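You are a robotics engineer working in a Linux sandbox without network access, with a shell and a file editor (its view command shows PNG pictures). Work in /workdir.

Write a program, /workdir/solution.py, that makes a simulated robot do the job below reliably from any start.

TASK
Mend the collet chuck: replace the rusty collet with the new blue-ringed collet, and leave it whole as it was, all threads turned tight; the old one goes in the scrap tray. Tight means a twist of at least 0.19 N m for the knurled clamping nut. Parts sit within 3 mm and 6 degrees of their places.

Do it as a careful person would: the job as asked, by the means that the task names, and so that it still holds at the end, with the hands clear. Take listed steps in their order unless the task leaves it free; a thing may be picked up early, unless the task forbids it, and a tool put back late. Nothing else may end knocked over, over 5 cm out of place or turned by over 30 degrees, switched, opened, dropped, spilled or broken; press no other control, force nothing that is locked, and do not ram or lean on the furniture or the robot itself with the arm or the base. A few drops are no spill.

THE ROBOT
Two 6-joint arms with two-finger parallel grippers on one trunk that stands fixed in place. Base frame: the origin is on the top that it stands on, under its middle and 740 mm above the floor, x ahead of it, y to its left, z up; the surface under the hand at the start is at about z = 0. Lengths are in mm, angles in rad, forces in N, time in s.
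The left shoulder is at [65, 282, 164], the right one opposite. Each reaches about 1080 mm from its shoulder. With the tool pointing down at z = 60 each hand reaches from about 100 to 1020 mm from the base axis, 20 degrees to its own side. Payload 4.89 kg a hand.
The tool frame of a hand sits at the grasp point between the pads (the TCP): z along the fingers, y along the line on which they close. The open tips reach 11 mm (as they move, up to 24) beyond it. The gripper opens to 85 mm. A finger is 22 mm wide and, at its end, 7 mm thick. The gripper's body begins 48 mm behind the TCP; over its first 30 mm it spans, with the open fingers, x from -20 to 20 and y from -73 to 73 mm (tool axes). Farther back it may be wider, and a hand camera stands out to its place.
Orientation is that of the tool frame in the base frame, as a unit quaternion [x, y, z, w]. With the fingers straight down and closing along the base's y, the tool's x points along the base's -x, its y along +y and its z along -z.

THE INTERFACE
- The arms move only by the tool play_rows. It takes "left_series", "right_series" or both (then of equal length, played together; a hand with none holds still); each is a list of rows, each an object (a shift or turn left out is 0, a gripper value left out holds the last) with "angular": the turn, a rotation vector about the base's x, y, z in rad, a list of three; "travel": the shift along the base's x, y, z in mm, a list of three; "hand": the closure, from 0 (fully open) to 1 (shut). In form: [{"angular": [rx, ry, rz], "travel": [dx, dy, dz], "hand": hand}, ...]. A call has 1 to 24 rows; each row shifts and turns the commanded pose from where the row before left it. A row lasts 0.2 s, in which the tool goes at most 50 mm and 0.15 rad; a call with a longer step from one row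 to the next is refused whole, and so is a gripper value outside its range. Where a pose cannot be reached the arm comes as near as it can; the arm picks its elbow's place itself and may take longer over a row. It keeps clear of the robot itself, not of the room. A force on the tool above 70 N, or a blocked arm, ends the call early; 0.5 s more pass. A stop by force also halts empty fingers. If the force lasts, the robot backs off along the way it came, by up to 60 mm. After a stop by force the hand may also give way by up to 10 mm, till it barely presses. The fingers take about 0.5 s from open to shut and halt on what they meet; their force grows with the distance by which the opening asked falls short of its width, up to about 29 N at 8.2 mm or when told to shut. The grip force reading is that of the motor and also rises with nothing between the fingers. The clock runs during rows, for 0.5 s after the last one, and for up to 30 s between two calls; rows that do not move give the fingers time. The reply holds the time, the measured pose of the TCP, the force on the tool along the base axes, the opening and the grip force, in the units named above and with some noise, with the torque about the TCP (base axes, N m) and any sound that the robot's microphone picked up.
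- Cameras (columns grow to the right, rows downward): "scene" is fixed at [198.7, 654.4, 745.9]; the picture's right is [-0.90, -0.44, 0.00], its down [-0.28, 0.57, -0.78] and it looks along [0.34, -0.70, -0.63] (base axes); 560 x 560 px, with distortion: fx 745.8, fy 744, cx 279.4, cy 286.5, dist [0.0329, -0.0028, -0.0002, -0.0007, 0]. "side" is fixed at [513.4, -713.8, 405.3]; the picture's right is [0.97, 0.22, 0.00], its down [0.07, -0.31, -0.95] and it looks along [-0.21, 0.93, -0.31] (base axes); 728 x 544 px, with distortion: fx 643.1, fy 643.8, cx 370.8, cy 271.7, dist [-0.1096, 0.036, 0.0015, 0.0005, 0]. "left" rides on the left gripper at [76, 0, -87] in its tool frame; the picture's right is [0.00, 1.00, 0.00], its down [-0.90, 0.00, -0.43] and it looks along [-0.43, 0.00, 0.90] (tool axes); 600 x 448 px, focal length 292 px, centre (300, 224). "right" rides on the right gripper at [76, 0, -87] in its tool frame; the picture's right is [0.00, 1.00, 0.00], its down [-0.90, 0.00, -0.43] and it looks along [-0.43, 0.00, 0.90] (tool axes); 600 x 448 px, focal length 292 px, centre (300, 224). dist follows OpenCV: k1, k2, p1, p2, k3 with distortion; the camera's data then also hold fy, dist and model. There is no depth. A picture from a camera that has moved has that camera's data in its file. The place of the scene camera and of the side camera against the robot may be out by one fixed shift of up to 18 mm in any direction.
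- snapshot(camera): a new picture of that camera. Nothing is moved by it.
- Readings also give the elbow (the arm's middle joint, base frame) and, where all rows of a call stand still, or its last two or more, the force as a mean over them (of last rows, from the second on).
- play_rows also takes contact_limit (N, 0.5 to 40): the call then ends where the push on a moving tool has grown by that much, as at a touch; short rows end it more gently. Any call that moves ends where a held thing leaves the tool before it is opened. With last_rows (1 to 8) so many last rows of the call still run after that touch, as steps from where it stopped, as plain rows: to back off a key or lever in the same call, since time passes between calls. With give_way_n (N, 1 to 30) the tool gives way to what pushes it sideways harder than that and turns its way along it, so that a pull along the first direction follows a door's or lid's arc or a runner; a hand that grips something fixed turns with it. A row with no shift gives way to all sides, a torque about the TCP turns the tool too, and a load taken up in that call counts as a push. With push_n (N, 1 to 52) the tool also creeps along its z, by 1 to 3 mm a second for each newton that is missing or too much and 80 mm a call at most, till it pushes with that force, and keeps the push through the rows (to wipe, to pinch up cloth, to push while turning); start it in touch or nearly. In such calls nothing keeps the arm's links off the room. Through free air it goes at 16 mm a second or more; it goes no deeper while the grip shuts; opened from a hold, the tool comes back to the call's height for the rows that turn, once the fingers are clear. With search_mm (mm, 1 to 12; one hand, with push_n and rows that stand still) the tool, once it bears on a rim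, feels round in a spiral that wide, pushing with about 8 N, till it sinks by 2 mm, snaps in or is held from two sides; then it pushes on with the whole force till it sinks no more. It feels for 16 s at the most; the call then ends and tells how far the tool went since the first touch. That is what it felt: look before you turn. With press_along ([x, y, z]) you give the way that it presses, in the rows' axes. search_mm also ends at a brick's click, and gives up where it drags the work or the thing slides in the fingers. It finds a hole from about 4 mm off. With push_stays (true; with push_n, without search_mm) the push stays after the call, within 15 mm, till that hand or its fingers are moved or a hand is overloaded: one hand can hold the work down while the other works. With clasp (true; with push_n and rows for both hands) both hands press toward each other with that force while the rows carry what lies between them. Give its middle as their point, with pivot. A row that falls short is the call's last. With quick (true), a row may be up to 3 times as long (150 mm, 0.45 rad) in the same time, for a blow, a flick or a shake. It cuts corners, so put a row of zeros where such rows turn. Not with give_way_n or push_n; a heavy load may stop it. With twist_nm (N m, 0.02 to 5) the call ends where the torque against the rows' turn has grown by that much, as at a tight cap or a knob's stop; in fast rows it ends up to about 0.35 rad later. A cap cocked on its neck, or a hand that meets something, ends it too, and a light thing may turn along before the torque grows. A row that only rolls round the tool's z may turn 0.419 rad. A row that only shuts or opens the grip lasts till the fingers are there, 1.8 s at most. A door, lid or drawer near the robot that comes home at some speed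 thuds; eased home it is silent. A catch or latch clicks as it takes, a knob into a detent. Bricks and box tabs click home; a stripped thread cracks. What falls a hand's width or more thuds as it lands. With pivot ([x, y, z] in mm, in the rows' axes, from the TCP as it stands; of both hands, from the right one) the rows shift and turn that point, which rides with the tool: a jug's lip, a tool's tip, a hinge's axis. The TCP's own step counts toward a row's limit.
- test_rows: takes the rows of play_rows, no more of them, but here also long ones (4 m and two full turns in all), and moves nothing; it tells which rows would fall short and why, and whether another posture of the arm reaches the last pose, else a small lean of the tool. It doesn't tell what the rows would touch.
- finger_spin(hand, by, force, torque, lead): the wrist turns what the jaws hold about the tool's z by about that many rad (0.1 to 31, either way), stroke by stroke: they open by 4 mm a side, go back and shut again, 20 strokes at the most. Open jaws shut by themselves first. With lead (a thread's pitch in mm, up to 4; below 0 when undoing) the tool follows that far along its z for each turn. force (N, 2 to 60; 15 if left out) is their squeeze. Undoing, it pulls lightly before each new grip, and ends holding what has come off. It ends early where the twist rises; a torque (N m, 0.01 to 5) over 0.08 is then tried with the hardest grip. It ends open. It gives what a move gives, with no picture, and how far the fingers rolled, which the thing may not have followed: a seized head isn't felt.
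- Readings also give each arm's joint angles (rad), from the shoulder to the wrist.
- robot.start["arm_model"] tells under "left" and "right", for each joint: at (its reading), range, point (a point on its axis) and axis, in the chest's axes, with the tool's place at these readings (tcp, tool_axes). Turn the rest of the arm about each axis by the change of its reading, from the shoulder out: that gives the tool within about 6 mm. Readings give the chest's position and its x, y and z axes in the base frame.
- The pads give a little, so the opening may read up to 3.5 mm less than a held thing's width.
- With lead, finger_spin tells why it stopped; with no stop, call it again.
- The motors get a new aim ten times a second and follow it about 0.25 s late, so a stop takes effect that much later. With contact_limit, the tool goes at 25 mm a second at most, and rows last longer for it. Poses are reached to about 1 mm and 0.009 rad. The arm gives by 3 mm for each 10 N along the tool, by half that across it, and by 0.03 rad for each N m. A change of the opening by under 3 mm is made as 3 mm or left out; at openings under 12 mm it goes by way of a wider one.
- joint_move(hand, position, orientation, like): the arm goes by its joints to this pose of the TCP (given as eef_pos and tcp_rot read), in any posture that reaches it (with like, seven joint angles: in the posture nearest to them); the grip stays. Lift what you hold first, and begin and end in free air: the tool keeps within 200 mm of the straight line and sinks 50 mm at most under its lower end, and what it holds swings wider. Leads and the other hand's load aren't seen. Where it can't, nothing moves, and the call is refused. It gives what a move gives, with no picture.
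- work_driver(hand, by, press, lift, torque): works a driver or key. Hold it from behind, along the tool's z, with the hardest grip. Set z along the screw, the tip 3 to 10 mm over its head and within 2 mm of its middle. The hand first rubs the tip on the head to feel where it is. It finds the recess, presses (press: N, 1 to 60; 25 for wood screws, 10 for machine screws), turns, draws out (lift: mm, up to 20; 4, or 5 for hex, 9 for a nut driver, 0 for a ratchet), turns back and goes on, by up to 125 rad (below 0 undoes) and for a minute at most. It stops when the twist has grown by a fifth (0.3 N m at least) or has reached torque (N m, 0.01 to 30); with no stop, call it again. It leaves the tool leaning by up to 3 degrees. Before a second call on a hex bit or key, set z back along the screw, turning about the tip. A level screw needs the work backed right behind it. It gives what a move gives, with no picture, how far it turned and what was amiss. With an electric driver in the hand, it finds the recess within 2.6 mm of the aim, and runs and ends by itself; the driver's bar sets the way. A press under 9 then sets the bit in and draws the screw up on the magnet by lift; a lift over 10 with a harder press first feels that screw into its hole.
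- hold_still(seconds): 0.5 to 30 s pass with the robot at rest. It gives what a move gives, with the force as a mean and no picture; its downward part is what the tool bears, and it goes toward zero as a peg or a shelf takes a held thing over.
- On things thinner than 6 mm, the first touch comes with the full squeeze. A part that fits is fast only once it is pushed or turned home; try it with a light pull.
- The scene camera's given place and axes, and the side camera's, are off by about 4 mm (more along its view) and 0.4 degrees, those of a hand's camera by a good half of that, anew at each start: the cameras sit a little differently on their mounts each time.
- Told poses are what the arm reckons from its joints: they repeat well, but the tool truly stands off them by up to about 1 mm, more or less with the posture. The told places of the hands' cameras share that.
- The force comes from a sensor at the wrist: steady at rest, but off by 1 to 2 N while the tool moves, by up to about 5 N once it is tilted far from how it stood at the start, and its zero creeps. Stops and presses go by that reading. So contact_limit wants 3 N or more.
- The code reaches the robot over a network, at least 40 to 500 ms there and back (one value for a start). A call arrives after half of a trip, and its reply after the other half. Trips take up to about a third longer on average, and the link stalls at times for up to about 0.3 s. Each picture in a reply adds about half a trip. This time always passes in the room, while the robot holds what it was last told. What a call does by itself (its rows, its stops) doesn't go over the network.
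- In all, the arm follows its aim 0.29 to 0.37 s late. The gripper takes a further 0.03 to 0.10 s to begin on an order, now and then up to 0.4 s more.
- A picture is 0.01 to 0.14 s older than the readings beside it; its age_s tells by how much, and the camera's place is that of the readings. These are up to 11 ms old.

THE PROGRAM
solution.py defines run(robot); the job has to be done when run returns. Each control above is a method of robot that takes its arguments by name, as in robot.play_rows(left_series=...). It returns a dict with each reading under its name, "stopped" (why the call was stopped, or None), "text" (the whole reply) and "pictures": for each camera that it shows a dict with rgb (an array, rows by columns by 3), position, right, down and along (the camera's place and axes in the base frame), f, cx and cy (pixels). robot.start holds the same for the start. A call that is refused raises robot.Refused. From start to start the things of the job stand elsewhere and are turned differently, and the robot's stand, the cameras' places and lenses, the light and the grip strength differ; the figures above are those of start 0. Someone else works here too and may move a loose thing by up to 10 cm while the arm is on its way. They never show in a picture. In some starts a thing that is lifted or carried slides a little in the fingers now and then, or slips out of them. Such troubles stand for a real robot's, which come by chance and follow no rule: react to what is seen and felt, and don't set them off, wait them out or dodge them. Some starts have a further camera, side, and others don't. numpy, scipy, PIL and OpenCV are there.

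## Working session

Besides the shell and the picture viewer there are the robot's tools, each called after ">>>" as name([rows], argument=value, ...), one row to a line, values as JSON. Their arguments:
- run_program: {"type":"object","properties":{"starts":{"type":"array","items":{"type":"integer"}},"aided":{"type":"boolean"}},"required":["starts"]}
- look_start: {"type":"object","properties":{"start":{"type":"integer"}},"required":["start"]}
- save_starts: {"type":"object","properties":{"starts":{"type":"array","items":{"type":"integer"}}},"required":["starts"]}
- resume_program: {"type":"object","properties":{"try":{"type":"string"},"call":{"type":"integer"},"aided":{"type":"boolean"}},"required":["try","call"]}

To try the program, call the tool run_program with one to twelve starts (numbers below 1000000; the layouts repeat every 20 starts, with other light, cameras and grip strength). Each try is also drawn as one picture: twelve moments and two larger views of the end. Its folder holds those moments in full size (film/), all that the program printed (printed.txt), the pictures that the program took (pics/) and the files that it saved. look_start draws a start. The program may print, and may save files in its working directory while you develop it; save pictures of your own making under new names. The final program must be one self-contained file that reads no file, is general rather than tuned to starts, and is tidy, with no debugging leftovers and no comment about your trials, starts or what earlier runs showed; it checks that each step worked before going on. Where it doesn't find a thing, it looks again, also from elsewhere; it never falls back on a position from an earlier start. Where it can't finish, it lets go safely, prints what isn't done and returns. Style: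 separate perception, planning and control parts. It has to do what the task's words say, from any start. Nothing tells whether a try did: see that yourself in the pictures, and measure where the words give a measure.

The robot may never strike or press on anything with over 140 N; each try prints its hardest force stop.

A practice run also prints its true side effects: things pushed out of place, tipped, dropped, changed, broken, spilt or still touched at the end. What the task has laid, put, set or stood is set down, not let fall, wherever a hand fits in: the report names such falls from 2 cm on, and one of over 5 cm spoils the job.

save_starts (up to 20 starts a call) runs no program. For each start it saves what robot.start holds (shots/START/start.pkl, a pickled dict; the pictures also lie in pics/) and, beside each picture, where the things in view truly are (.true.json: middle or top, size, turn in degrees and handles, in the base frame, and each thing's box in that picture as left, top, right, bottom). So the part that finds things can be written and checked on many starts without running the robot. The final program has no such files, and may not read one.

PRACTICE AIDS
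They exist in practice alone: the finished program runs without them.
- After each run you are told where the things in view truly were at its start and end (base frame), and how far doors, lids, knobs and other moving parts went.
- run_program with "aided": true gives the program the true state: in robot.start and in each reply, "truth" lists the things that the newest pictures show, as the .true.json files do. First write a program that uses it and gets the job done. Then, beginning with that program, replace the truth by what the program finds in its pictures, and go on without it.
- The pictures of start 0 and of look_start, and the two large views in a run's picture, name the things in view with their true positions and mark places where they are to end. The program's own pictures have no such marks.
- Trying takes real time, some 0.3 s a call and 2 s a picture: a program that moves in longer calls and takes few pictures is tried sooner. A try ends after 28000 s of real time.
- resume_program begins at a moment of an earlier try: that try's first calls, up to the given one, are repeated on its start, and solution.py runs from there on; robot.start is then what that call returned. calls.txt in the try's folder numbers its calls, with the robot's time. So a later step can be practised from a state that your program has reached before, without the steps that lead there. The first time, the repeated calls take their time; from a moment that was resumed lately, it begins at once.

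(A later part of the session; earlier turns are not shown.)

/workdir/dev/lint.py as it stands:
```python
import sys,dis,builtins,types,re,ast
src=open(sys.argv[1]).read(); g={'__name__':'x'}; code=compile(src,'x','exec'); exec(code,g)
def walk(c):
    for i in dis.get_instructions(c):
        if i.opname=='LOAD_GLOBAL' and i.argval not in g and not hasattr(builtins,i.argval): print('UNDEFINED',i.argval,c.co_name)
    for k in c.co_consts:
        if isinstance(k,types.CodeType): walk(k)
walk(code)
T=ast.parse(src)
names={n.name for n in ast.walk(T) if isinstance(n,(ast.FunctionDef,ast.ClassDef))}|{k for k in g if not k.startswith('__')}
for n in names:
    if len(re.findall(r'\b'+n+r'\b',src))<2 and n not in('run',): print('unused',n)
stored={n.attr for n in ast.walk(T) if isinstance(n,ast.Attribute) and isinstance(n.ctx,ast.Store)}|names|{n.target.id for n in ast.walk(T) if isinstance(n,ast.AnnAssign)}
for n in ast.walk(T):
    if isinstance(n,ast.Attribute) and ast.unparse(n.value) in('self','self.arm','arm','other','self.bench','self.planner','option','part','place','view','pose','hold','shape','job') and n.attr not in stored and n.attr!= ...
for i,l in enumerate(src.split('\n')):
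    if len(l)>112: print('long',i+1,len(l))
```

```bash
cd /workdir; ls; wc -l src/*.py; cat src/head.py src/parts.py src/kin.py
```

```text
dev
pics
runs
shots
solution.py
src
start0
  528 src/ctl.py
  177 src/find.py
   38 src/head.py
  166 src/kin.py
   69 src/parts.py
  256 src/plan.py
  170 src/see.py
 1404 total
"""Mends the collet chuck: nut and thrust ring off, rusty collet to the tray, new one in, shut tight.

Things are found by fitting their outlines to the pictures of the hand cameras. Each part is
looked at again just before it is gripped, in the fingers, and after it has been put down.
"""
import contextlib
import itertools
import math
from functools import cached_property
from typing import NamedTuple

import cv2
import numpy as np
from scipy import ndimage
from scipy.optimize import least_squares, minimize
from scipy.spatial.transform import Rotation

UP = np.array([0.0, 0.0, 1.0])
LEVEL = np.eye(3)[:2]
ROUND = np.linspace(0, 2 * math.pi, 48, endpoint=False)


def unit(v):
    return v / (np.linalg.norm(v, axis=-1, keepdims=True) + 1e-12)


def point(xy, z):
    return np.array([xy[0], xy[1], z], float)


def level_gap(a, b):
    return math.hypot(a[0] - b[0], a[1] - b[1])


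def wrap(angle):
    return (angle + math.pi) % (2 * math.pi) - math.pi


# ======================================================================
# The parts
# ======================================================================

class Part(NamedTuple):
    """A turned part. Lengths are in mm, heights count from its middle."""
    name: str
    profile: tuple          # (radius, height) from the lower bore edge round the outside to the upper
    colours: tuple          # of the faces between those corners; None where it tells nothing
    marking: str = ''       # the colour that it is known by
    fit: float = 0.0        # the least edge fit that counts as seeing it
    waist: float = 0.0      # the height at which it is gripped
    bite: float = 0.0       # how far the finger tips reach beyond the waist
    lip: float = 0.0        # the length of a bore that is short enough to see through

    @property
    def radius(self):
        return max(r for r, _ in self.profile)

    @property
    def half(self):
        return self.profile[-1][1]

    @property
    def opening(self):
        """The opening with which fingers come to it and leave it."""
        return 2 * self.radius + 27


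class Place(NamedTuple):
    """Where a part's middle is, which way its top points, and how well its edges fit there."""
    at: np.ndarray
    axis: np.ndarray = UP
    fit: float = 0.0

    @property
    def tilt(self):
        return math.acos(np.clip(self.axis[2], -1, 1))

    def change_to(self, other):
        """How far the part has moved from here to there, in mm; a turn counts as at its rim."""
        return np.linalg.norm(other.at - self.at) + 20 * np.linalg.norm(other.axis - self.axis)


COLLET = ((8, -22), (12.3, -21.8), (16.5, 10), (16.5, 16.3), (16.5, 19), (14.5, 22.3), (7.9, 22))
NEW = Part('new collet', COLLET, ('steel', None, 'blue', None, None, 'steel'), 'blue',
           fit=0.36, waist=14.5, bite=4.0)
OLD = NEW._replace(name='rusty collet', colours=('rust', 'rust', None, None, 'rust', 'rust'),
                   marking='rust', fit=0.3)
RING = Part('thrust ring', ((17, -4.9), (19.8, -4.9), (20.5, 3.6), (19.2, 4.8), (10.9, 4.7)),
            ('brass', None, None, 'brass'), 'brass', fit=0.4, bite=3.7, lip=7.3)
NUT = Part('nut', ((22, -19), (29, -17.5), (29, 16.4), (26, 19.4), (13.4, 19)),
           ('black',) * 4, 'black', fit=0.36, waist=3.0, bite=12.0, lip=4.3)
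FLANGE = Part('flange', ((51.5, -1.5), (50.7, 0)), (None,))

PITCH = 1.5                                                          # of the nut's thread
THREAD_TURNS = 4.0
SEAT = {FLANGE: 28.5, OLD: 69.0, NEW: 69.0, RING: 94.3, NUT: 85.0}   # middles in the whole chuck
REST = {**SEAT, NUT: SEAT[NUT] + PITCH * THREAD_TURNS}               # and when they are just put on
ENTRY = {NEW: 77.0, RING: 91.0, NUT: 99.0}                           # the chuck's top before that
CHUCK_STEPS = ((88, 18), (53, 36), (31, 62), (20, 76))               # its bulk as (radius, height)
TIGHT = 0.19                                                         # N m
TRAY_SIZE = (138.0, 108.0, 30.0)
TRAY_FLOOR = 4.0
TRAY_PLAY = 20.0                                                     # a collet may stand off its middle
BENCH = ((-80.0, 720.0), (-640.0, 640.0))                            # the x and y that are mapped
CELL = 3.0


# ======================================================================
# Planning: arm geometry
# ======================================================================

TOOL_DOWN = Rotation.from_quat([0, 1, 0, 0])
OTHER = {'left': 'right', 'right': 'left'}
YAWS = ROUND[::3]
MAX_LEAN = 0.82
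AMPLE = 25.0        # more room than this is no better
OPEN = 85.0
STANDOFF = 55.0     # how far short of a grip the hand stops to look
CARRY = 168.0       # a TCP height at which a held part passes over the chuck
HIGH = 340.0        # one at which the hand passes over all that stands on the bench
TALLEST = 280.0     # the height that nothing on the bench is taken to exceed
POST = [((0, 0, 0), (0, 0, 100), 48), ((-90, 0, 110), (55, 0, 110), 28),
        ((0, 0, 100), (-220, 0, 1100), 27)]


class Pose(NamedTuple):
    """A TCP pose: fingers down, leant by pitch about their closing line, turned by yaw."""
    at: np.ndarray
    yaw: float = 0.0
    pitch: float = 0.0

    @property
    def rotation(self):
        return Rotation.from_euler('ZY', [self.yaw, self.pitch]) * TOOL_DOWN

    def backed(self, distance):
        return self._replace(at=self.at - self.rotation.apply([0, 0, distance]))

    def at_height(self, z):
        return self._replace(at=point(self.at, z))

    def is_near(self, other, distance, angle):
        return (np.linalg.norm(other.at - self.at) < distance
                and (self.rotation.inv() * other.rotation).magnitude() < angle)


def tip_reach(width):
    """How far the finger tips stand beyond the TCP at an opening."""
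    return math.sqrt(57.15 ** 2 - (width / 2 - 5) ** 2) - 32.1


def hand_boxes(at, rotation, width):
    """The corners of convex solids that hold the fingers and the gripper's body."""
    tip, gap = tip_reach(width), width / 2
    knuckle = min(gap + 30, 73)
    pad = [(gap, tip), (gap + 8, tip), (gap, tip - 38), (gap + 14, tip - 22), (gap + 20, tip - 45)]
    link = [(gap + 2, tip - 38), (knuckle, tip - 48), (73, -48), (8, -52)]
    body = [(0, -48), (40, -48), (40, -60), (0, -60)]
    return [at + rotation.apply([(x, side * y, z) for y, z in shape for x in (-depth, depth)])
            for shape, depth in ((pad, 12), (link, 16), (body, 18)) for side in (-1, 1)]


def segment_gaps(a, b):
    """Gaps between all pairs of two lists of capsules (start, end, radius)."""
    a0, a1, ra = (np.array(v, float) for v in zip(*a))
    b0, b1, rb = (np.array(v, float) for v in zip(*b))
    along_a = a0[:, None] + np.linspace(0, 1, 15)[None, :, None] * (a1 - a0)[:, None]
    rel, run = along_a[:, :, None] - b0, b1 - b0
    share = np.clip((rel * run).sum(-1) / ((run * run).sum(-1) + 1e-9), 0, 1)
    return np.linalg.norm(rel - share[..., None] * run, axis=-1).min(1) - ra[:, None] - rb


class ArmShape:
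    """Where the links of one arm stand, elbow up, for a pose of its tool."""

    def __init__(self, model, chest):
        joints = np.array(model['point']) + chest
        across = np.array(model['axis'][1])
        self.base = joints[0]
        self.sign = 1.0 if self.base[1] > chest[1] else -1.0

        def span(a, b):
            return np.linalg.norm(np.cross(joints[b] - joints[a], across))

        self.upper, self.fore, self.wrist = span(1, 3), span(3, 4), span(4, 6) / math.sqrt(2)
        self.offset = abs((joints[5] - self.base) @ across)
        self.tool = np.linalg.norm(model['tcp'] + chest - joints[6]) + self.wrist
        self.roll_limit = model['range'][6][1]

    def heading(self, xy):
        """The direction in which the arm points with its wrist over xy."""
        dx, dy = xy[0] - self.base[0], xy[1] - self.base[1]
        return math.atan2(dy, dx) + self.sign * math.asin(min(1.0, self.offset / math.hypot(dx, dy)))

    def roll(self, pose):
        """The last joint's turn away from the middle of its range."""
        return wrap(pose.yaw - self.heading(pose.at))

    def links(self, pose):
        """The arm as capsules from its foot to its fingers, or None out of reach."""
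        x, y, z = pose.rotation.as_matrix().T
        head = pose.at - self.tool * z
        heading = self.heading(head)
        ahead = np.array([math.cos(heading), math.sin(heading), 0])
        inward = self.sign * np.cross(ahead, UP)
        neck = np.cross(self.sign * inward, z)
        if np.linalg.norm(neck) < 0.35 or -x @ unit(neck) < math.cos(self.roll_limit):
            return None
        knuckle = head - self.wrist * unit(neck)
        out, up = (knuckle - self.base) @ ahead, knuckle[2] - self.base[2]
        reach = math.hypot(out, up)
        if out < 40 or not 170 < reach < self.upper + self.fore - 12:
            return None
        lift = math.atan2(up, out) + math.acos(
            (self.upper ** 2 + reach ** 2 - self.fore ** 2) / (2 * self.upper * reach))
        elbow = self.base + self.upper * (math.cos(lift) * ahead + math.sin(lift) * UP)
        wrist = knuckle - self.offset * inward
        side = self.offset * inward
        return [(point(self.base, 0), self.base, 72),
                (self.base, self.base + 1.2 * side, 66),
                (self.base + side, elbow + side, 56),
                (elbow, elbow + 1.2 * side, 66),
                (elbow, wrist, 46),
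                (wrist - 0.2 * side, knuckle, 46),
                (knuckle + 0.25 * (knuckle - head), head, 46),
                (head - 25 * z, pose.at - 85 * z, 44),
                (pose.at - 88 * z - 55 * x, pose.at - 88 * z + 76 * x, 24),
                (pose.at - 52 * z - 52 * y, pose.at - 52 * z + 52 * y, 24),
                (pose.at - 38 * y, pose.at + 38 * y, 20)]

    def room(self, pose, other=()):
        """The least gap between the arm and the rest of the robot; below zero if it can't be."""
        links = self.links(pose)
        if links is None:
            return -1000.0
        return min(segment_gaps(links[6:], links[:3]).min(), segment_gaps(links[8:], links[4:5]).min(),
                   segment_gaps(links[1:], POST + list(other)).min())

    def between(self, start, end, share):
        """A pose on the way from start to end, on an arc round the arm's foot."""
        def polar(pose):
            d = pose.at - self.base
            return np.array([math.atan2(d[1], d[0]), math.hypot(d[0], d[1]), pose.at[2],
                             self.roll(pose), pose.pitch])

        angle, radius, z, roll, pitch = polar(start) + share * (polar(end) - polar(start))
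        at = point(self.base[:2] + radius * np.array([math.cos(angle), math.sin(angle)]), z)
        return Pose(at, self.heading(at) + roll, pitch)

    def sweep(self, start, end):
        """About how far the tool turns on that way."""
        return (abs(self.roll(end) - self.roll(start)) + abs(end.pitch - start.pitch)
                + abs(self.heading(end.at) - self.heading(start.at)))

    def along(self, stops):
        """Poses all along the way through some stops."""
        poses = []
        for start, end in zip(stops, stops[1:]):
            count = math.ceil(max(np.linalg.norm(end.at - start.at) / 60, self.sweep(start, end) / 0.5))
            poses += [self.between(start, end, (i + 1) / count) for i in range(count)]
        return poses or list(stops)

    def parks(self):
        """Poses in which the arm can wait, high over its own side of the bench."""
        for angle, radius, z in itertools.product(np.arange(-0.6, 1.0, 0.25), (260, 340, 440),
                                                  (HIGH, HIGH + 150, HIGH + 300)):
            at = point(self.base[:2] + radius * np.array([math.cos(angle), self.sign * math.sin(angle)]), z)
            pose = Pose(at, self.heading(at))
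            if self.sign * at[1] > 240 and self.room(pose) > 10 and all(
                    max(abs(a[1]), abs(b[1])) + r < 700 for a, b, r in self.links(pose)):
                yield pose
```

```bash
cd /workdir; cat src/plan.py
```

```text
# ======================================================================
# Planning: free room, grips and ways
# ======================================================================

class BenchMap:
    """What has been seen of the bench top, and where the things of the job are."""

    def __init__(self):
        self.grid = level_grid(0)
        self.free = np.zeros(self.grid.shape[:2], bool)
        self.chuck = None
        self.tray = None
        self.parts = {}

    def disc(self, xy, radius):
        return np.linalg.norm(self.grid[..., :2] - xy[:2], axis=-1) < radius

    def add(self, view):
        self.free |= view.sample(bare_bench(view), self.grid) > 0.5

    def heights(self, without=None):
        """A height for each cell. What is wide and not known is taken to rise away from the robot."""
        if self.chuck is None:
            return np.full(self.free.shape, TALLEST)
        known = [(self.chuck, radius, height) for radius, height in CHUCK_STEPS]
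        known.append((self.tray.at, math.hypot(*TRAY_SIZE[:2]) / 2, TRAY_SIZE[2]))
        unknown = ~self.free
        for part, place in self.parts.items():
            reach = part.radius + part.half * math.sin(place.tilt) / 2
            unknown &= ~self.disc(place.at, reach + 12)
            if part is not without:
                known.append((place.at, reach, solid(part, place)[:, 2].max()))
        for at, radius, _ in known:
            unknown &= ~self.disc(at, radius)
        unknown = ndimage.binary_opening(unknown, iterations=2)
        wide = cv2.morphologyEx(unknown.astype(np.uint8), cv2.MORPH_OPEN, np.ones((41, 41)))
        rise = np.zeros(wide.shape)
        for row in range(1, len(rise)):
            rise[row] = (rise[row - 1] + 1.45 * CELL) * wide[row] * (self.grid[row, 0, 0] > self.chuck[0])
        heights = np.maximum(52.0 * unknown, np.minimum(rise, TALLEST))
        for at, radius, height in known:
            heights = np.maximum(heights, height * self.disc(at, radius))
        return heights

    def gap_finder(self, without=None):
        """A function that gives the level gap from points to whatever is as high as they are."""
        heights = self.heights(without)
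        gaps = CELL * np.array([cv2.distanceTransform((heights <= z).astype(np.uint8), cv2.DIST_L2, 5)
                                - cv2.distanceTransform((heights > z).astype(np.uint8), cv2.DIST_L2, 5)
                                for z in range(0, int(HIGH), 6)]).clip(-100, 100)

        def gap(points):
            cells = (points - self.grid[0, 0] - 3 * UP) / [CELL, CELL, 6] + [0.5, 0.5, 0]
            i, j, level = np.clip(cells, 0, np.array(gaps.shape)[[1, 2, 0]] - 1).astype(int).T
            return gaps[level, i, j]

        return gap


class Option(NamedTuple):
    """A pose for a hand, what speaks against it in mm of room, and where the hand waits before it."""
    pose: Pose
    cost: float = 0.0
    short: np.ndarray = np.zeros(3)
    side: str = ''

    @property
    def stop(self):
        return self.pose._replace(at=self.pose.at + self.short)


class Hold(NamedTuple):
    """A part in a hand: its middle and its axis in the tool's frame."""
    part: Part
    at: np.ndarray
    axis: np.ndarray

    @classmethod
    def of(cls, part, place, at, rotation):
        return cls(part, rotation.inv().apply(place.at - at), rotation.inv().apply(place.axis))

    def place(self, at, rotation):
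        return Place(at + rotation.apply(self.at), rotation.apply(self.axis))

    def centred(self):
        """The hold after the closing fingers have pushed the part to their middle."""
        return self._replace(at=self.at * [1, 0, 1], axis=unit(self.axis * [1, 0, 1]))

    @property
    def swing(self):
        """The pitch of the tool at which the part is upright."""
        return math.atan2(self.axis[0], -self.axis[2])

    def standing_on(self, foot, yaw):
        """The tool's pose that has the part over a point and touching it, as upright as can be."""
        pose = Pose(np.zeros(3), yaw, float(np.clip(self.swing, -MAX_LEAN, MAX_LEAN)))
        place = self.place(pose.at, pose.rotation)
        return pose._replace(at=foot - point(place.at, solid(self.part, place)[:, 2].min()))


def gripping(part, place, yaw, pitch=0.0):
    """The option that has a part's waist between the pads, with the tips clear of the bench."""
    pose = Pose(place.at + part.waist * place.axis, yaw, pitch)
    fingers = pose.rotation.apply(UP)
    reach = tip_reach(2 * part.radius)
    askew = math.acos(np.clip(-fingers @ place.axis, -1, 1))
    pose = pose.backed(reach - (part.bite - 7 * askew if askew < 0.45 else max(part.bite, 8.0)))
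    lowest = reach * math.cos(pitch) + 11 * abs(math.sin(pitch)) + 0.8
    return Option(pose.at_height(max(pose.at[2], lowest)), 40 * abs(pitch), -STANDOFF * fingers)


def grips(part, place):
    """The grips from which a part can be stood upright."""
    lean = MAX_LEAN - 0.05
    if place.tilt < 0.15:
        shallow = part is RING or place.at[2] > 2 * part.half
        turns = itertools.product(YAWS, (0.0, -0.3, 0.3) if shallow else (0.0, -0.3, 0.3, -0.55, 0.55))
    elif place.tilt > math.pi - 0.15:
        turns = itertools.product(YAWS, (-lean, lean))
    else:
        heading, lean = math.atan2(place.axis[1], place.axis[0]), min(place.tilt, lean)
        turns = (heading, lean), (heading + math.pi, -lean)
    return [gripping(part, place, yaw, pitch) for yaw, pitch in turns]


def tray_spots(tray):
    """Points on the tray's floor where a collet stands clear of the walls, each with a cost."""
    return [(tray.at, 0.0)] + [(tray.at + TRAY_PLAY * np.array([math.cos(a), math.sin(a), 0]), 4.0)
                               for a in ROUND[::8]]


def viewpoints(xy, z, yaws=YAWS):
    """Poses at one height from which a hand's camera has a point well in view."""
    return [Option(Pose(point(xy, z) + past * np.array([math.cos(yaw), math.sin(yaw), 0]), yaw),
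                   abs(past) / 10) for yaw in yaws for past in (0, -60, 100)]


def hand_points(pose, width):
    """Points on the outside of the fingers, the gripper and the housings beside it."""
    housings = itertools.product((-78, 0, 96), (-20, 20), (-72, -105))
    return np.vstack(hand_boxes(pose.at, pose.rotation, width)
                     + [pose.at + pose.rotation.apply(list(housings))])


def distinct(start, stops):
    """The stops of a way, less those that lead no farther than the one before."""
    return [stop for before, stop in zip([start] + stops, stops) if not before.is_near(stop, 3, 0.03)]


class Planner:
    """Picks hands, poses and ways that keep clear of the things on the bench and of the robot."""

    def __init__(self, shapes, bench):
        self.shapes, self.bench = shapes, bench
        self.parks = {side: list(shape.parks()) for side, shape in shapes.items()}
        self.parked = {side: [link for pose in poses for link in shapes[side].links(pose)]
                       for side, poses in self.parks.items()}
        self.failures = []

    def room_by_park(self, side, poses):
        """For each park of the other arm, the least gap that it leaves to these poses."""
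        count = len(self.parks[OTHER[side]])
        gaps = [segment_gaps(links, self.parked[OTHER[side]]).min(0).reshape(count, -1).min(1)
                for links in map(self.shapes[side].links, poses) if links]
        return np.min(gaps + [np.full(count, 1000.0)], axis=0)

    def route(self, start, end):
        """Stops from start to end: up, across no farther out than the chuck, and down."""
        if start.at_height(end.at[2]).is_near(end, 25, 0.25):
            return [end]
        z = max(CARRY, min(start.at[2], end.at[2]))
        if end.at[2] >= HIGH:
            z = max(z, HIGH)
        stops = [start.at_height(max(z, start.at[2])), end.at_height(max(z, end.at[2]))]
        if start.at[2] > HIGH - 10:
            stops[1] = end.at_height(max(HIGH, end.at[2]))
        elif z < HIGH and abs(end.at[1] - start.at[1]) > 100:
            lane = self.bench.chuck[0] + 50
            stops[1:1] = [stop._replace(at=np.array([lane, *stop.at[1:]]))
                          for stop in stops if stop.at[0] > lane + 60]
        return distinct(start, stops + [end])

    def routes(self, side, start, end):
        """The direct way, then one that turns the hand over the chuck, where both arms have room."""
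        yield self.route(start, end)
        if self.bench.chuck is None:
            return
        shape, hub = self.shapes[side], point(self.bench.chuck, CARRY)
        first, second = (Pose(hub, shape.heading(hub) + shape.roll(pose), pose.pitch) for pose in (start, end))
        yield self.route(start, first) + self.route(first, second) + self.route(second, end)

    def best(self, options, width, without=None):
        """The option with the most room for its cost, or None; what failed before comes last."""
        gap = self.bench.gap_finder(without)
        rated = []
        for option in options:
            shape, pose = self.shapes[option.side], option.pose
            cost = option.cost + 30 * max(0.0, abs(shape.roll(pose)) - 2.4)
            for old in self.failures:
                if old.side == option.side and level_gap(old.pose.at, pose.at) < 40:
                    cost += 30 if pose.is_near(old.pose, 40, 0.2) else 5
            way = [pose, option.stop.at_height(max(CARRY, pose.at[2]))]
            room = min(AMPLE, gap(hand_points(pose, width)).min() + 8, *map(shape.room, way))
            if room > -AMPLE:
                rated.append((room, cost, way, option))
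        best_score, best = -math.inf, None
        for room, cost, way, option in sorted(rated, key=lambda r: r[1] - r[0]):
            if room - cost <= best_score:
                break
            score = min(room, self.room_by_park(option.side, way).max()) - cost
            if score > best_score:
                best_score, best = score, option
        return best

    def lookouts(self):
        """High poses from which the hand cameras see the bench, the most telling first."""
        for x, y, yaw, pitch in ((400, 210, 0, 0.62), (350, 130, 0, 0.1), (330, 380, 0, 0.3),
                                 (330, 240, -1.2, 0), (330, 240, 1.2, 0), (520, 200, 0, 0.3)):
            for side, shape in self.shapes.items():
                yield Option(Pose(np.array([x, shape.sign * y, HIGH]), shape.sign * yaw, pitch), side=side)

    def spinner(self):
        """The hand that has the most room to turn all the way round over the chuck."""
        poses = [Pose(point(self.bench.chuck, SEAT[NUT]), yaw) for yaw in YAWS]
        return max(self.shapes, key=lambda side: min(
            np.median([self.shapes[side].room(pose) for pose in poses]),
            self.room_by_park(side, poses).max()))

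    def free_spots(self, side, without, count=4):
        """Bare spots near the chuck that a hand reaches well, the best first."""
        spots = self.bench.grid[::6, ::6].reshape(-1, 3)
        offsets = spots[:, :2] - self.bench.chuck
        scores = (np.minimum(self.bench.gap_finder(without)(spots), 80)
                  - 0.08 * np.linalg.norm(offsets, axis=1) - 0.1 * np.maximum(offsets[:, 0] - 40, 0))
        shape, found = self.shapes[side], []
        for spot in spots[np.argsort(-scores)[:500]]:
            pose = Pose(point(spot, 30), shape.heading(spot))
            if (spot[0] > 90 and all(np.linalg.norm(spot - other) > 45 for other in found)
                    and min(shape.room(pose), self.room_by_park(side, [pose]).max() - 20) > AMPLE):
                found.append(spot)
                if len(found) == count:
                    break
        return found

    def parks_clear_of(self, side, way, other):
        """Where the other arm may wait while this one goes a way; nowhere if it is clear already."""
        waiting = self.shapes[OTHER[side]].links(other)
        now = min((segment_gaps(links, waiting).min() for links in map(self.shapes[side].links, way)
                   if links and waiting), default=-math.inf)
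        if now > AMPLE:
            return []
        parks, gaps = self.parks[OTHER[side]], self.room_by_park(side, way)
        scores = np.minimum(gaps, 90) - [0.01 * np.linalg.norm(park.at - other.at) for park in parks]
        return [parks[i] for i in np.argsort(-scores)[:6] if gaps[i] > now + 5]
```

```bash
cd /workdir; sed -n 1,330p src/ctl.py
```

```text
# ======================================================================
# Control: one arm
# ======================================================================

ROW_MM = 30.0
ROW_RAD = 0.135
ROWS_PER_CALL = 24


class Trouble(Exception):
    """Something has not worked, and may be tried again."""


class Slip(Trouble):
    """The held part has left the fingers."""


class Unfinished(Exception):
    """The job can't go on."""


class Arm:
    """One arm with its gripper and its hand camera."""

    def __init__(self, robot, side):
        self.robot, self.side, self.reply = robot, side, robot.start
        self.shape = ArmShape(robot.start['arm_model'][side], np.array(robot.start['chest position']))
        self.mount = np.zeros(6)
        self.chuck = None       # the chuck's axis as this arm reckons it
        self.hold = None

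    def read(self, name):
        return np.array(self.reply[f'{self.side}_{name}'], float)

    @property
    def at(self):
        return self.read('eef_pos')

    @property
    def rotation(self):
        return Rotation.from_quat(self.read('tcp_rot'))

    @property
    def pose(self):
        yaw, pitch, _ = (self.rotation * TOOL_DOWN.inv()).as_euler('ZYX')
        return Pose(self.at, yaw, pitch)

    @property
    def width(self):
        return float(self.read('gripper_width'))

    @property
    def held_place(self):
        return self.hold.place(self.at, self.rotation)

    def call(self, control, **arguments):
        """Runs one of the robot's controls; gives the reason for which it stopped, if it did."""
        try:
            self.reply = getattr(self.robot, control)(**arguments)
        except self.robot.Refused as refusal:
            raise Trouble(f'{control} was refused: {refusal}') from refusal
        stopped = self.reply['stopped'] or ''
        if self.hold and ('left the tool' in stopped or self.width < self.hold.part.radius):
            self.hold = None
            raise Slip('it slipped out of the fingers')
        return stopped

    def play(self, rows, **limits):
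        for first in range(0, len(rows), ROWS_PER_CALL):
            series = {f'{self.side}_series': rows[first:first + ROWS_PER_CALL]}
            stopped = self.call('play_rows', **series, **limits)
            if stopped:
                return stopped
        return ''

    def rows_through(self, poses):
        frames = [(self.at, self.rotation)] + [(pose.at, pose.rotation) for pose in poses]
        return [{'travel': (at1 - at0).tolist(), 'angular': (turn1 * turn0.inv()).as_rotvec().tolist()}
                for (at0, turn0), (at1, turn1) in zip(frames, frames[1:])]

    def can_follow(self, way):
        """Whether the robot finds a whole way in reach and clear of itself."""
        poses = way[::-math.ceil(len(way) / ROWS_PER_CALL)][::-1]
        try:
            reply = self.robot.test_rows(**{f'{self.side}_series': self.rows_through(poses)})
        except self.robot.Refused:
            return False
        return 'fall short' not in reply['text']

    def move(self, goal, width=None, step=ROW_MM):
        """Eases the tool through free air to a pose."""
        start = self.pose
        count = math.ceil(1.5 * max(np.linalg.norm(goal.at - start.at) / step,
                                    self.shape.sweep(start, goal) / ROW_RAD, 1))
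        rows = self.rows_through([self.shape.between(start, goal, share * share * (3 - 2 * share))
                                  for share in np.arange(1, count + 1) / count])
        if width is not None and not self.hold:
            rows[0]['hand'] = 1 - width / OPEN
        if self.play(rows + [{}]):
            raise Trouble(f'the {self.side} hand was stopped on its way')
        if not self.pose.is_near(goal, 4, 0.06):
            raise Trouble(f'the {self.side} hand fell short of its pose')

    def feel_to(self, goal, limit, beyond=0.0):
        """Goes straight to a point, and slowly on downward, until a touch; tells if there was one."""
        early = 6.0 if beyond else 0.0
        rows = []
        for travel, step in ((goal + early * UP - self.at, 5.0), (-(early + beyond) * UP, 1.5)):
            count = math.ceil(np.linalg.norm(travel) / step)
            rows += [{'travel': (travel / count).tolist()} for _ in range(count)]
        return bool(self.play(rows, contact_limit=limit))

    def close_in(self, option):
        """Takes the open fingers from where they wait to a grip."""
        self.move(option._replace(short=0.65 * option.short).stop)
        if self.feel_to(option.pose.at, 6) or not self.pose.is_near(option.pose, 3, 0.06):
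            raise Trouble('the fingers did not get round it')

    def grip(self, width):
        self.play([{'hand': 1 - width / OPEN}])

    def back_off(self):
        self.move(self.pose.backed(STANDOFF), step=15)

    def let_go(self):
        part, self.hold = self.hold.part, None
        self.grip(part.opening)
        self.back_off()

    def spin(self, by, **limits):
        """Turns the nut along its thread; gives the angle that was turned and the reason to stop."""
        stopped = self.call('finger_spin', hand=self.side, by=by, force=30,
                            lead=math.copysign(PITCH, by), **limits)
        return float(self.reply.get('fingers rolled', 0)), stopped

    def twist(self, limit):
        """Grips, twists clockwise up to a limit, and lets go; gives the torque that was borne."""
        unloaded = self.read('torque')[2]
        self.grip(0)
        borne = 0.0
        for _ in range(8):
            self.play([{'angular': [0, 0, -0.012]}, {}, {}])
            borne = max(borne, self.read('torque')[2] - unloaded)
            if borne > limit:
                break
        self.grip(OPEN)
        return borne

    def look(self):
        in_the_way = hand_boxes(self.at, self.rotation, self.width)
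        if self.hold:
            in_the_way.append(solid(self.hold.part, self.held_place))
        return View(self.robot.snapshot(camera=self.side)['pictures'][self.side], self.mount, in_the_way)

    def look_with_part(self):
        """Takes a picture, and notes from it how the part sits in the fingers."""
        view, part = self.look(), self.hold.part
        place = find_held(view, part, self.held_place, self.rotation.apply([0, 1, 0]))
        if place:
            self.hold = Hold.of(part, place, self.at, self.rotation)
        return view


# ======================================================================
# Control: the job
# ======================================================================

TRIES = 7
WHOLE_THREAD = 2 * math.pi * THREAD_TURNS


class Job:
    """The steps of the repair; each one looks whether it has worked."""

    def __init__(self, robot):
        self.arms = {side: Arm(robot, side) for side in OTHER}
        self.arm = self.arms['left']        # the one at work
        self.bench = BenchMap()
        self.planner = Planner({side: arm.shape for side, arm in self.arms.items()}, self.bench)
        self.screwed_on = WHOLE_THREAD      # how far the nut is on its thread, in rad
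        self.borne = 0.0                    # the twist that it was last tried with

    def steps(self):
        return [
            ('find the chuck, the scrap tray and the new collet', self.survey),
            ('take off the nut', lambda: self.bring(NUT, self.set_aside, self.is_aside)),
            ('take off the thrust ring', lambda: self.bring(RING, self.set_aside, self.is_aside)),
            ('put the rusty collet in the tray', lambda: self.bring(OLD, self.scrap, self.is_scrapped)),
            ('put in the new collet', lambda: self.bring(NEW, self.fit, self.is_seated)),
            ('put on the thrust ring', lambda: self.bring(RING, self.fit, self.is_seated)),
            ('put on the nut and tighten it', lambda: self.bring(NUT, self.screw_on, self.is_tight)),
        ]

    # Going about

    def travel(self, option, width=None, make_room=True):
        """Takes a hand to an option's stop, the other arm out of its way; tells if there was a way."""
        arm, other = self.arms[option.side], self.arms[OTHER[option.side]]
        for stops in self.planner.routes(arm.side, arm.pose, option.stop):
            way = arm.shape.along([arm.pose, *stops, option.pose])
            for park in self.planner.parks_clear_of(arm.side, way, other.pose) if make_room else ():
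                if self.travel(Option(park, side=other.side), make_room=False):
                    break
            if arm.can_follow(way):
                for stop in stops:
                    arm.move(stop, width)
                return True
        return False

    def rate(self, options, width, part=None, side=None):
        """The best option with its hand; the hand at work, little turned, is favoured."""
        handed = []
        for option in options:
            for hand in [side or option.side] if side or option.side else self.arms:
                arm = self.arms[hand]
                roll = arm.shape.roll(option.pose)
                cost = 0.7 * (abs(roll) + abs(roll - arm.shape.roll(arm.pose))) + 2 * (arm is not self.arm)
                handed.append(option._replace(side=hand, cost=option.cost + cost))
        return self.planner.best(handed, width, part)

    def go(self, options, width, part=None, side=None):
        """Goes to the best option that a hand can get to, and gives it."""
        for _ in range(min(2 * len(options), 2 * TRIES)):
            option = self.rate(options, width, part, side)
            if option is None:
                break
            self.arm = self.arms[option.side]
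            if self.travel(option, width):
                return option
            self.planner.failures.append(option)
        raise Trouble('no hand can get there')

    def carry_over(self, spots, height):
        """Brings the held part, upright, to a height over one of some (spot, cost), and looks."""
        hold = self.arm.hold
        self.go([Option(hold.standing_on(spot, yaw), cost, height * UP)
                 for spot, cost in spots for yaw in (self.arm.pose.yaw, *YAWS)],
                hold.part.opening, hold.part, self.arm.side)
        return self.arm.look_with_part()

    # Finding things

    def survey(self):
        for arm in self.arms.values():
            arm.move(arm.pose.at_height(max(HIGH, arm.at[2])), OPEN)
        views, nuts, trays = [], [], []
        for view in self.views_from([lookout] for lookout in self.planner.lookouts()):
            views.append(view)
            nuts += filter(None, [find_chuck(view)])
            trays += filter(None, [find_tray(view)])
            if len(views) >= 4 and nuts and any(tray.fit > 0.6 for tray in trays):
                break
        if not nuts or not trays:
            raise Unfinished(f'the {"scrap tray" if nuts else "chuck"} is not to be seen')
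        self.bench.chuck = max(nuts, key=lambda nut: nut.fit).at[:2]
        self.bench.tray = max(trays, key=lambda tray: tray.fit)
        spinner = self.planner.spinner()
        for side in (OTHER[spinner], spinner):
            self.measure_chuck(self.arms[side])
        for part in (OLD, RING, NUT):
            self.bench.parts[part] = Place(point(self.bench.chuck, SEAT[part]))
        self.search(NEW, views)

    def views_from(self, choices, side=None):
        """A picture for each choice of poses that a hand can get to; the bench is mapped from them."""
        for options in choices:
            try:
                self.go(options, OPEN, side=side)
            except Trouble:
                continue
            view = self.arm.look()
            self.bench.add(view)
            yield view

    def measure_chuck(self, arm):
        """Finds the chuck's axis, and with it how this arm's camera sits on its mount."""
        chuck = self.bench.chuck
        for turn in (2.0, 1.5, 2.4):
            choices = [[Option(Pose(point(chuck, z), arm.shape.heading(chuck) + roll + more), 20 * abs(more))
                        for more in (0, -0.3, 0.3, -0.6, 0.6)]
                       for roll, z in ((0, 190), (turn, 135), (0, 122), (-turn, 135))]
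            found = calibrate(list(self.views_from(choices, arm.side)), chuck)
            if found:
                arm.mount, arm.chuck = found
                self.bench.chuck = arm.chuck
                return
        raise Unfinished(f'the {arm.side} camera does not make out the chuck')

    def sight(self, part):
        """Where a picture taken now shows a part, or None."""
        view, last, place = self.arm.look(), self.bench.parts[part], None
        if level_gap(last.at, self.bench.chuck) < 45:
            place = find_on_chuck(view, part, self.arm.chuck)
        elif level_gap(last.at, self.bench.tray.at) < 90:
            tray = find_tray(view)
            if tray and tray.fit > 0.5:
                self.bench.tray = tray
                place = find_in_tray(view, part, tray)
        place = place or find_loose(view, part)
        if place:
            self.bench.parts[part] = place
        return place

    def search(self, part, views=()):
        """Looks for a part from all sides, and from close by at whatever might be it."""
        last, tried = self.bench.parts.get(part), []
        for yaws in np.split(YAWS, 4) if last else ():
            with contextlib.suppress(Trouble):
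                self.go(viewpoints(last.at, CARRY, yaws), OPEN)
                if self.sight(part):
                    return self.bench.parts[part]
        lookouts = self.views_from([lookout] for lookout in self.planner.lookouts())
        for view in itertools.chain(views, lookouts):
            guesses = [guess for guess in shapes_like(view, part, fallen=bool(last))
                       if all(level_gap(guess.at, other) > 25 for other in tried)]
            for guess in sorted(guesses, key=lambda g: -g.fit - colour_fit(view, part, g))[:2]:
                tried.append(guess.at)
                for close in self.views_from([viewpoints(guess.at, 130)]):
                    place = find_loose(close, part)
                    if place:
                        self.bench.parts[part] = place
                        return place
        raise Unfinished(f'the {part.name} is not to be seen')

    def locate(self, part):
        return self.sight(part) or self.search(part)

    # Moving a part

    def bring(self, part, put, is_there):
```

```bash
cd /workdir; sed -n 331,800p src/ctl.py; cat dev/debug.py dev/build.sh
```

```text
        """Fetches a part and puts it somewhere, until it is seen to be there."""
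        self.planner.failures.clear()
        for _ in range(TRIES):
            try:
                if not self.arm.hold:
                    self.fetch(part)
                put()
            except Trouble as trouble:
                print(f'The {part.name}: {trouble}.')
                self.recover(part, trouble)
            if not self.arm.hold and is_there(part, self.locate(part)):
                return
        raise Unfinished(f'the {part.name} is not in its place after {TRIES} tries')

    def recover(self, part, trouble):
        """Gets the hand free and empty again."""
        if isinstance(trouble, Slip):
            self.bench.parts[part] = Place(point(self.arm.at, part.half))
        try:
            if not self.arm.hold:
                self.arm.grip(part.opening)
            if self.arm.at[2] < CARRY - 20:
                self.arm.back_off()
            if self.arm.hold:
                self.set_aside()
        except Slip as slip:
            self.recover(part, slip)
        except Trouble as further:
            print(f'The {part.name}: {further}.')

    def grips_for(self, part, place):
        """The grips from which the part can go on to where it is wanted."""
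        options = grips(part, place)
        if part is NUT and self.screwed_on:
            spinner = self.planner.spinner()
            return [option._replace(side=spinner) for option in options if not option.pose.pitch]
        if part is OLD:
            goal = self.rate([option._replace(cost=option.cost + cost)
                              for spot, cost in tray_spots(self.bench.tray)
                              for option in grips(part, Place(spot + part.half * UP))], part.opening, part)
            if goal is None:
                raise Unfinished('no hand reaches the scrap tray')
            return [option._replace(side=goal.side, cost=200 * abs(option.pose.pitch - goal.pose.pitch))
                    for option in options]
        return options

    def reach_for(self, part):
        """Brings open fingers round a part, following it if it is moved meanwhile; gives its place."""
        place = self.bench.parts[part]
        for _ in range(2 * TRIES):
            option = self.go(self.grips_for(part, place), part.opening, part)
            before, place = place, self.locate(part)
            if before.change_to(place) > 4 or not self.arm.pose.is_near(option.stop, 4, 0.06):
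                continue
            self.planner.failures.append(option)
            self.arm.close_in(gripping(part, place, option.pose.yaw, option.pose.pitch))
            self.planner.failures.pop()
            before, place = place, self.sight(part) or place
            if before.change_to(place) < 4:
                return place
            self.arm.back_off()
        raise Trouble('it does not stay in its place')

    def fetch(self, part):
        """Ends with the part in the hand at work, lifted clear."""
        place = self.reach_for(part)
        arm = self.arm
        hold = Hold.of(part, place, arm.at, arm.rotation).centred()
        if part is NUT and not self.is_aside(part, place):
            self.unscrew()
        else:
            arm.grip(0)
        if not -6 < arm.width - 2 * part.radius < 2.5:
            raise Trouble(f'the fingers closed to {arm.width:.0f} mm, which is not its width')
        arm.hold = hold
        arm.move(arm.pose.at_height(CARRY), step=15)

    def unscrew(self):
        """Turns the nut back until a light pull lifts it off."""
        left = self.screwed_on and self.screwed_on + 2.0
        for _ in range(3 * TRIES):
            if left > 0.5:
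                turned, stopped = self.arm.spin(-float(np.clip(left, 2.5, 31)))
                left = 0.0 if 'come off' in stopped else left + turned
                self.screwed_on = max(left, 0.0)
                continue
            start = self.arm.pose
            self.arm.grip(0)
            if not self.arm.play([{'travel': [0, 0, 1.5]}] * 5, contact_limit=10):
                self.screwed_on = 0.0
                return
            self.arm.grip(NUT.opening)
            self.arm.move(start)
            left = 2.5
        raise Trouble('it does not come off its thread')

    def stand_on(self, foot, leeway):
        """Lowers the held part until it rests on a point, and lets go of it there."""
        arm = self.arm
        pose = arm.hold.standing_on(foot, arm.pose.yaw)
        arm.move(pose.at_height(arm.at[2]))
        touched = arm.feel_to(pose.at, 4, beyond=leeway + 3)
        if not touched or arm.at[2] - pose.at[2] > leeway:
            self.planner.failures.append(Option(pose, side=arm.side))
            raise Trouble('it met something above its place' if touched else 'it found nothing to rest on')
        self.bench.parts[arm.hold.part] = arm.held_place
        arm.let_go()

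    def set_aside(self):
        part = self.arm.hold.part
        for spot in self.planner.free_spots(self.arm.side, part):
            if is_bare(self.carry_over([(spot, 0.0)], 80), spot, part.radius + 20):
                return self.stand_on(spot, 10)
        raise Trouble('there is no bare spot for it')

    def scrap(self):
        """Stands the held part in the tray, following the tray if it is moved meanwhile."""
        height = 60
        for _ in range(TRIES):
            before = self.bench.tray
            tray = find_tray(self.carry_over(tray_spots(before), height))
            self.bench.tray = tray or before
            if tray and tray.fit > 0.35 and before.change_to(tray) < 8 and height == 60:
                return self.stand_on(point(self.arm.held_place.at, TRAY_FLOOR), 10)
            height = 60 if tray and tray.fit > 0.35 else 200
        raise Trouble('the scrap tray is not to be seen')

    def fit(self):
        """Puts the held part on the chuck; one that is held askew is stood up for a new grip."""
        arm, part = self.arm, self.arm.hold.part
        foot = point(arm.chuck, REST[part] - part.half)
        if abs(arm.hold.swing) < 0.2:
            self.carry_over([(foot, 0.0)], ENTRY[part] + 12 - foot[2])
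        if abs(arm.hold.swing) > 0.12:
            self.set_aside()
        else:
            self.stand_on(foot, 4.5)

    def screw_on(self):
        """Puts the nut on its thread and turns it until it bears well over the twist asked for."""
        self.borne = 0.0
        self.fit()
        if self.is_aside(NUT, self.locate(NUT)):
            return
        arm = self.arms[self.planner.spinner()]
        loose, home = (Place(point(arm.chuck, z)) for z in (REST[NUT], SEAT[NUT]))
        option = self.go([gripping(NUT, loose, yaw) for yaw in YAWS], OPEN, NUT, arm.side)
        arm.close_in(option)
        while self.screwed_on < 2 * WHOLE_THREAD and self.borne < 1.3 * TIGHT:
            turned, stopped = arm.spin(31, torque=2.4 * TIGHT)
            self.screwed_on += max(turned, 2.0)
            if stopped:
                arm.move(gripping(NUT, home, option.pose.yaw).pose, OPEN)
                self.borne = arm.twist(1.7 * TIGHT)
        arm.back_off()

    # Checks

    def is_aside(self, part, place):
        return level_gap(place.at, self.bench.chuck) > part.radius

    def is_scrapped(self, part, place):
        return level_gap(place.at, self.bench.tray.at) < TRAY_SIZE[1] / 2 + part.radius / 2

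    def is_seated(self, part, place):
        return (level_gap(place.at, self.arm.chuck) < 2.5 and abs(place.at[2] - SEAT[part]) < 2.5
                and place.tilt < 0.1)

    def is_tight(self, part, place):
        return (self.is_seated(part, place) and self.screwed_on > 0.8 * WHOLE_THREAD
                and self.borne >= 1.3 * TIGHT)

    def stand_clear(self):
        """Sets down what is still held, and raises both hands."""
        with contextlib.suppress(Trouble):
            if self.arm.hold:
                self.set_aside()
        for arm in self.arms.values():
            with contextlib.suppress(Trouble):
                if arm.hold:
                    arm.feel_to(point(arm.at, 10), 4)
                    arm.let_go()
                arm.move(arm.pose.at_height(max(HIGH, arm.at[2])), OPEN)


def run(robot):
    job = Job(robot)
    steps = job.steps()
    try:
        while steps:
            name, step = steps[0]
            step()
            print(f'Done: {name}.')
            del steps[0]
        print(f'The nut bore a twist of {job.borne:.2f} N m.')
    except (Trouble, Unfinished) as trouble:
        print(f'Stopped: {trouble}. Not done: {"; ".join(name for name, _ in steps)}.')
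    job.stand_clear()


# ---- dev only
import builtins, pickle, time, traceback
def log(*a):
    with open('log.txt','a') as f: builtins.print(*a,file=f)
def print(*a):
    log('PRINT',*a); builtins.print(*a)
def fmt(p):
    if isinstance(p,Place): return f'{p.at.round(1).tolist()} tilt {p.tilt:.2f} fit {p.fit:.2f}'
    if isinstance(p,tuple): return str([np.round(x,4).tolist() for x in p])
    return str(p)
_N=[0]; META=[]
_call=Arm.call
def call(s,control,**kw):
    try: return _call(s,control,**kw)
    finally:
        _N[0]+=1; p=s.pose
        who=[f.name for f in traceback.extract_stack()[:-1] if f.name not in('play','<lambda>','bring','<genexpr>')][-3:]
        log(_N[0],s.side[0],'/'.join(who),s.reply['t'],p.at.tolist(),round(p.yaw,2),round(p.pitch,2),'F',s.read('contact_force').tolist(),'Tz',s.read('torque')[2],'w',s.width,s.reply.get('fingers rolled',''),(s.reply['stopped'] or '')[:75])
Arm.call=call
_look=Arm.look
def look(s):
    _N[0]+=1; log(_N[0],'  LOOK',s.side)
    META.append(dict(n=_N[0],side=s.side,at=s.at,quat=s.read('tcp_rot'),w=s.width,mount=s.mount,chuck=s.chuck,hold=s.hold and (s.hold.part.name,s.hold.at,s.hold.axis),who=[f.name for f in traceback.extract_stack()[:-1]][-4:]))
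    pickle.dump(META,open('views.pkl','wb'))
    return _look(s)
Arm.look=look
def wrapf(name):
    f=globals()[name]
    def g(*a,**k):
        t=time.process_time(); r=f(*a,**k)
        part=next((x for x in a if isinstance(x,Part)),None)
        ex=''
        if name=='find_held' and r: ex='d %s'%(r.at-a[2].at).round(1).tolist()
        if name=='find_on_chuck' and r: ex='d %s'%(r.at-point(a[2],SEAT[part])).round(1).tolist()
        if part and isinstance(r,Place): ex+=' col %.2f'%colour_fit(a[0],part,r)
        log('     ',name,part.name if part else '',[fmt(x)+' c%.2f'%colour_fit(a[0],part,x) for x in r] if isinstance(r,list) else fmt(r),ex,'(%.1fs)'%(time.process_time()-t)); return r
    globals()[name]=g
for _n in 'find_chuck calibrate find_on_chuck find_loose find_held find_tray find_in_tray is_bare'.split(): wrapf(_n)

_cf=Arm.can_follow
def can_follow(s,way):
    _N[0]+=1; r=_cf(s,way)
    if not r: log(_N[0],'  CANNOT',s.side,way[-1].at.round(),round(way[-1].yaw,2),round(way[-1].pitch,2),len(way))
    return r
Arm.can_follow=can_follow
#!/bin/bash
cd /workdir
cat src/{head,parts,see,find,kin,plan,ctl}.py > dev/k.py
cat dev/k.py "$@" > solution.py
python3 dev/lint.py dev/k.py; wc -l dev/k.py
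```

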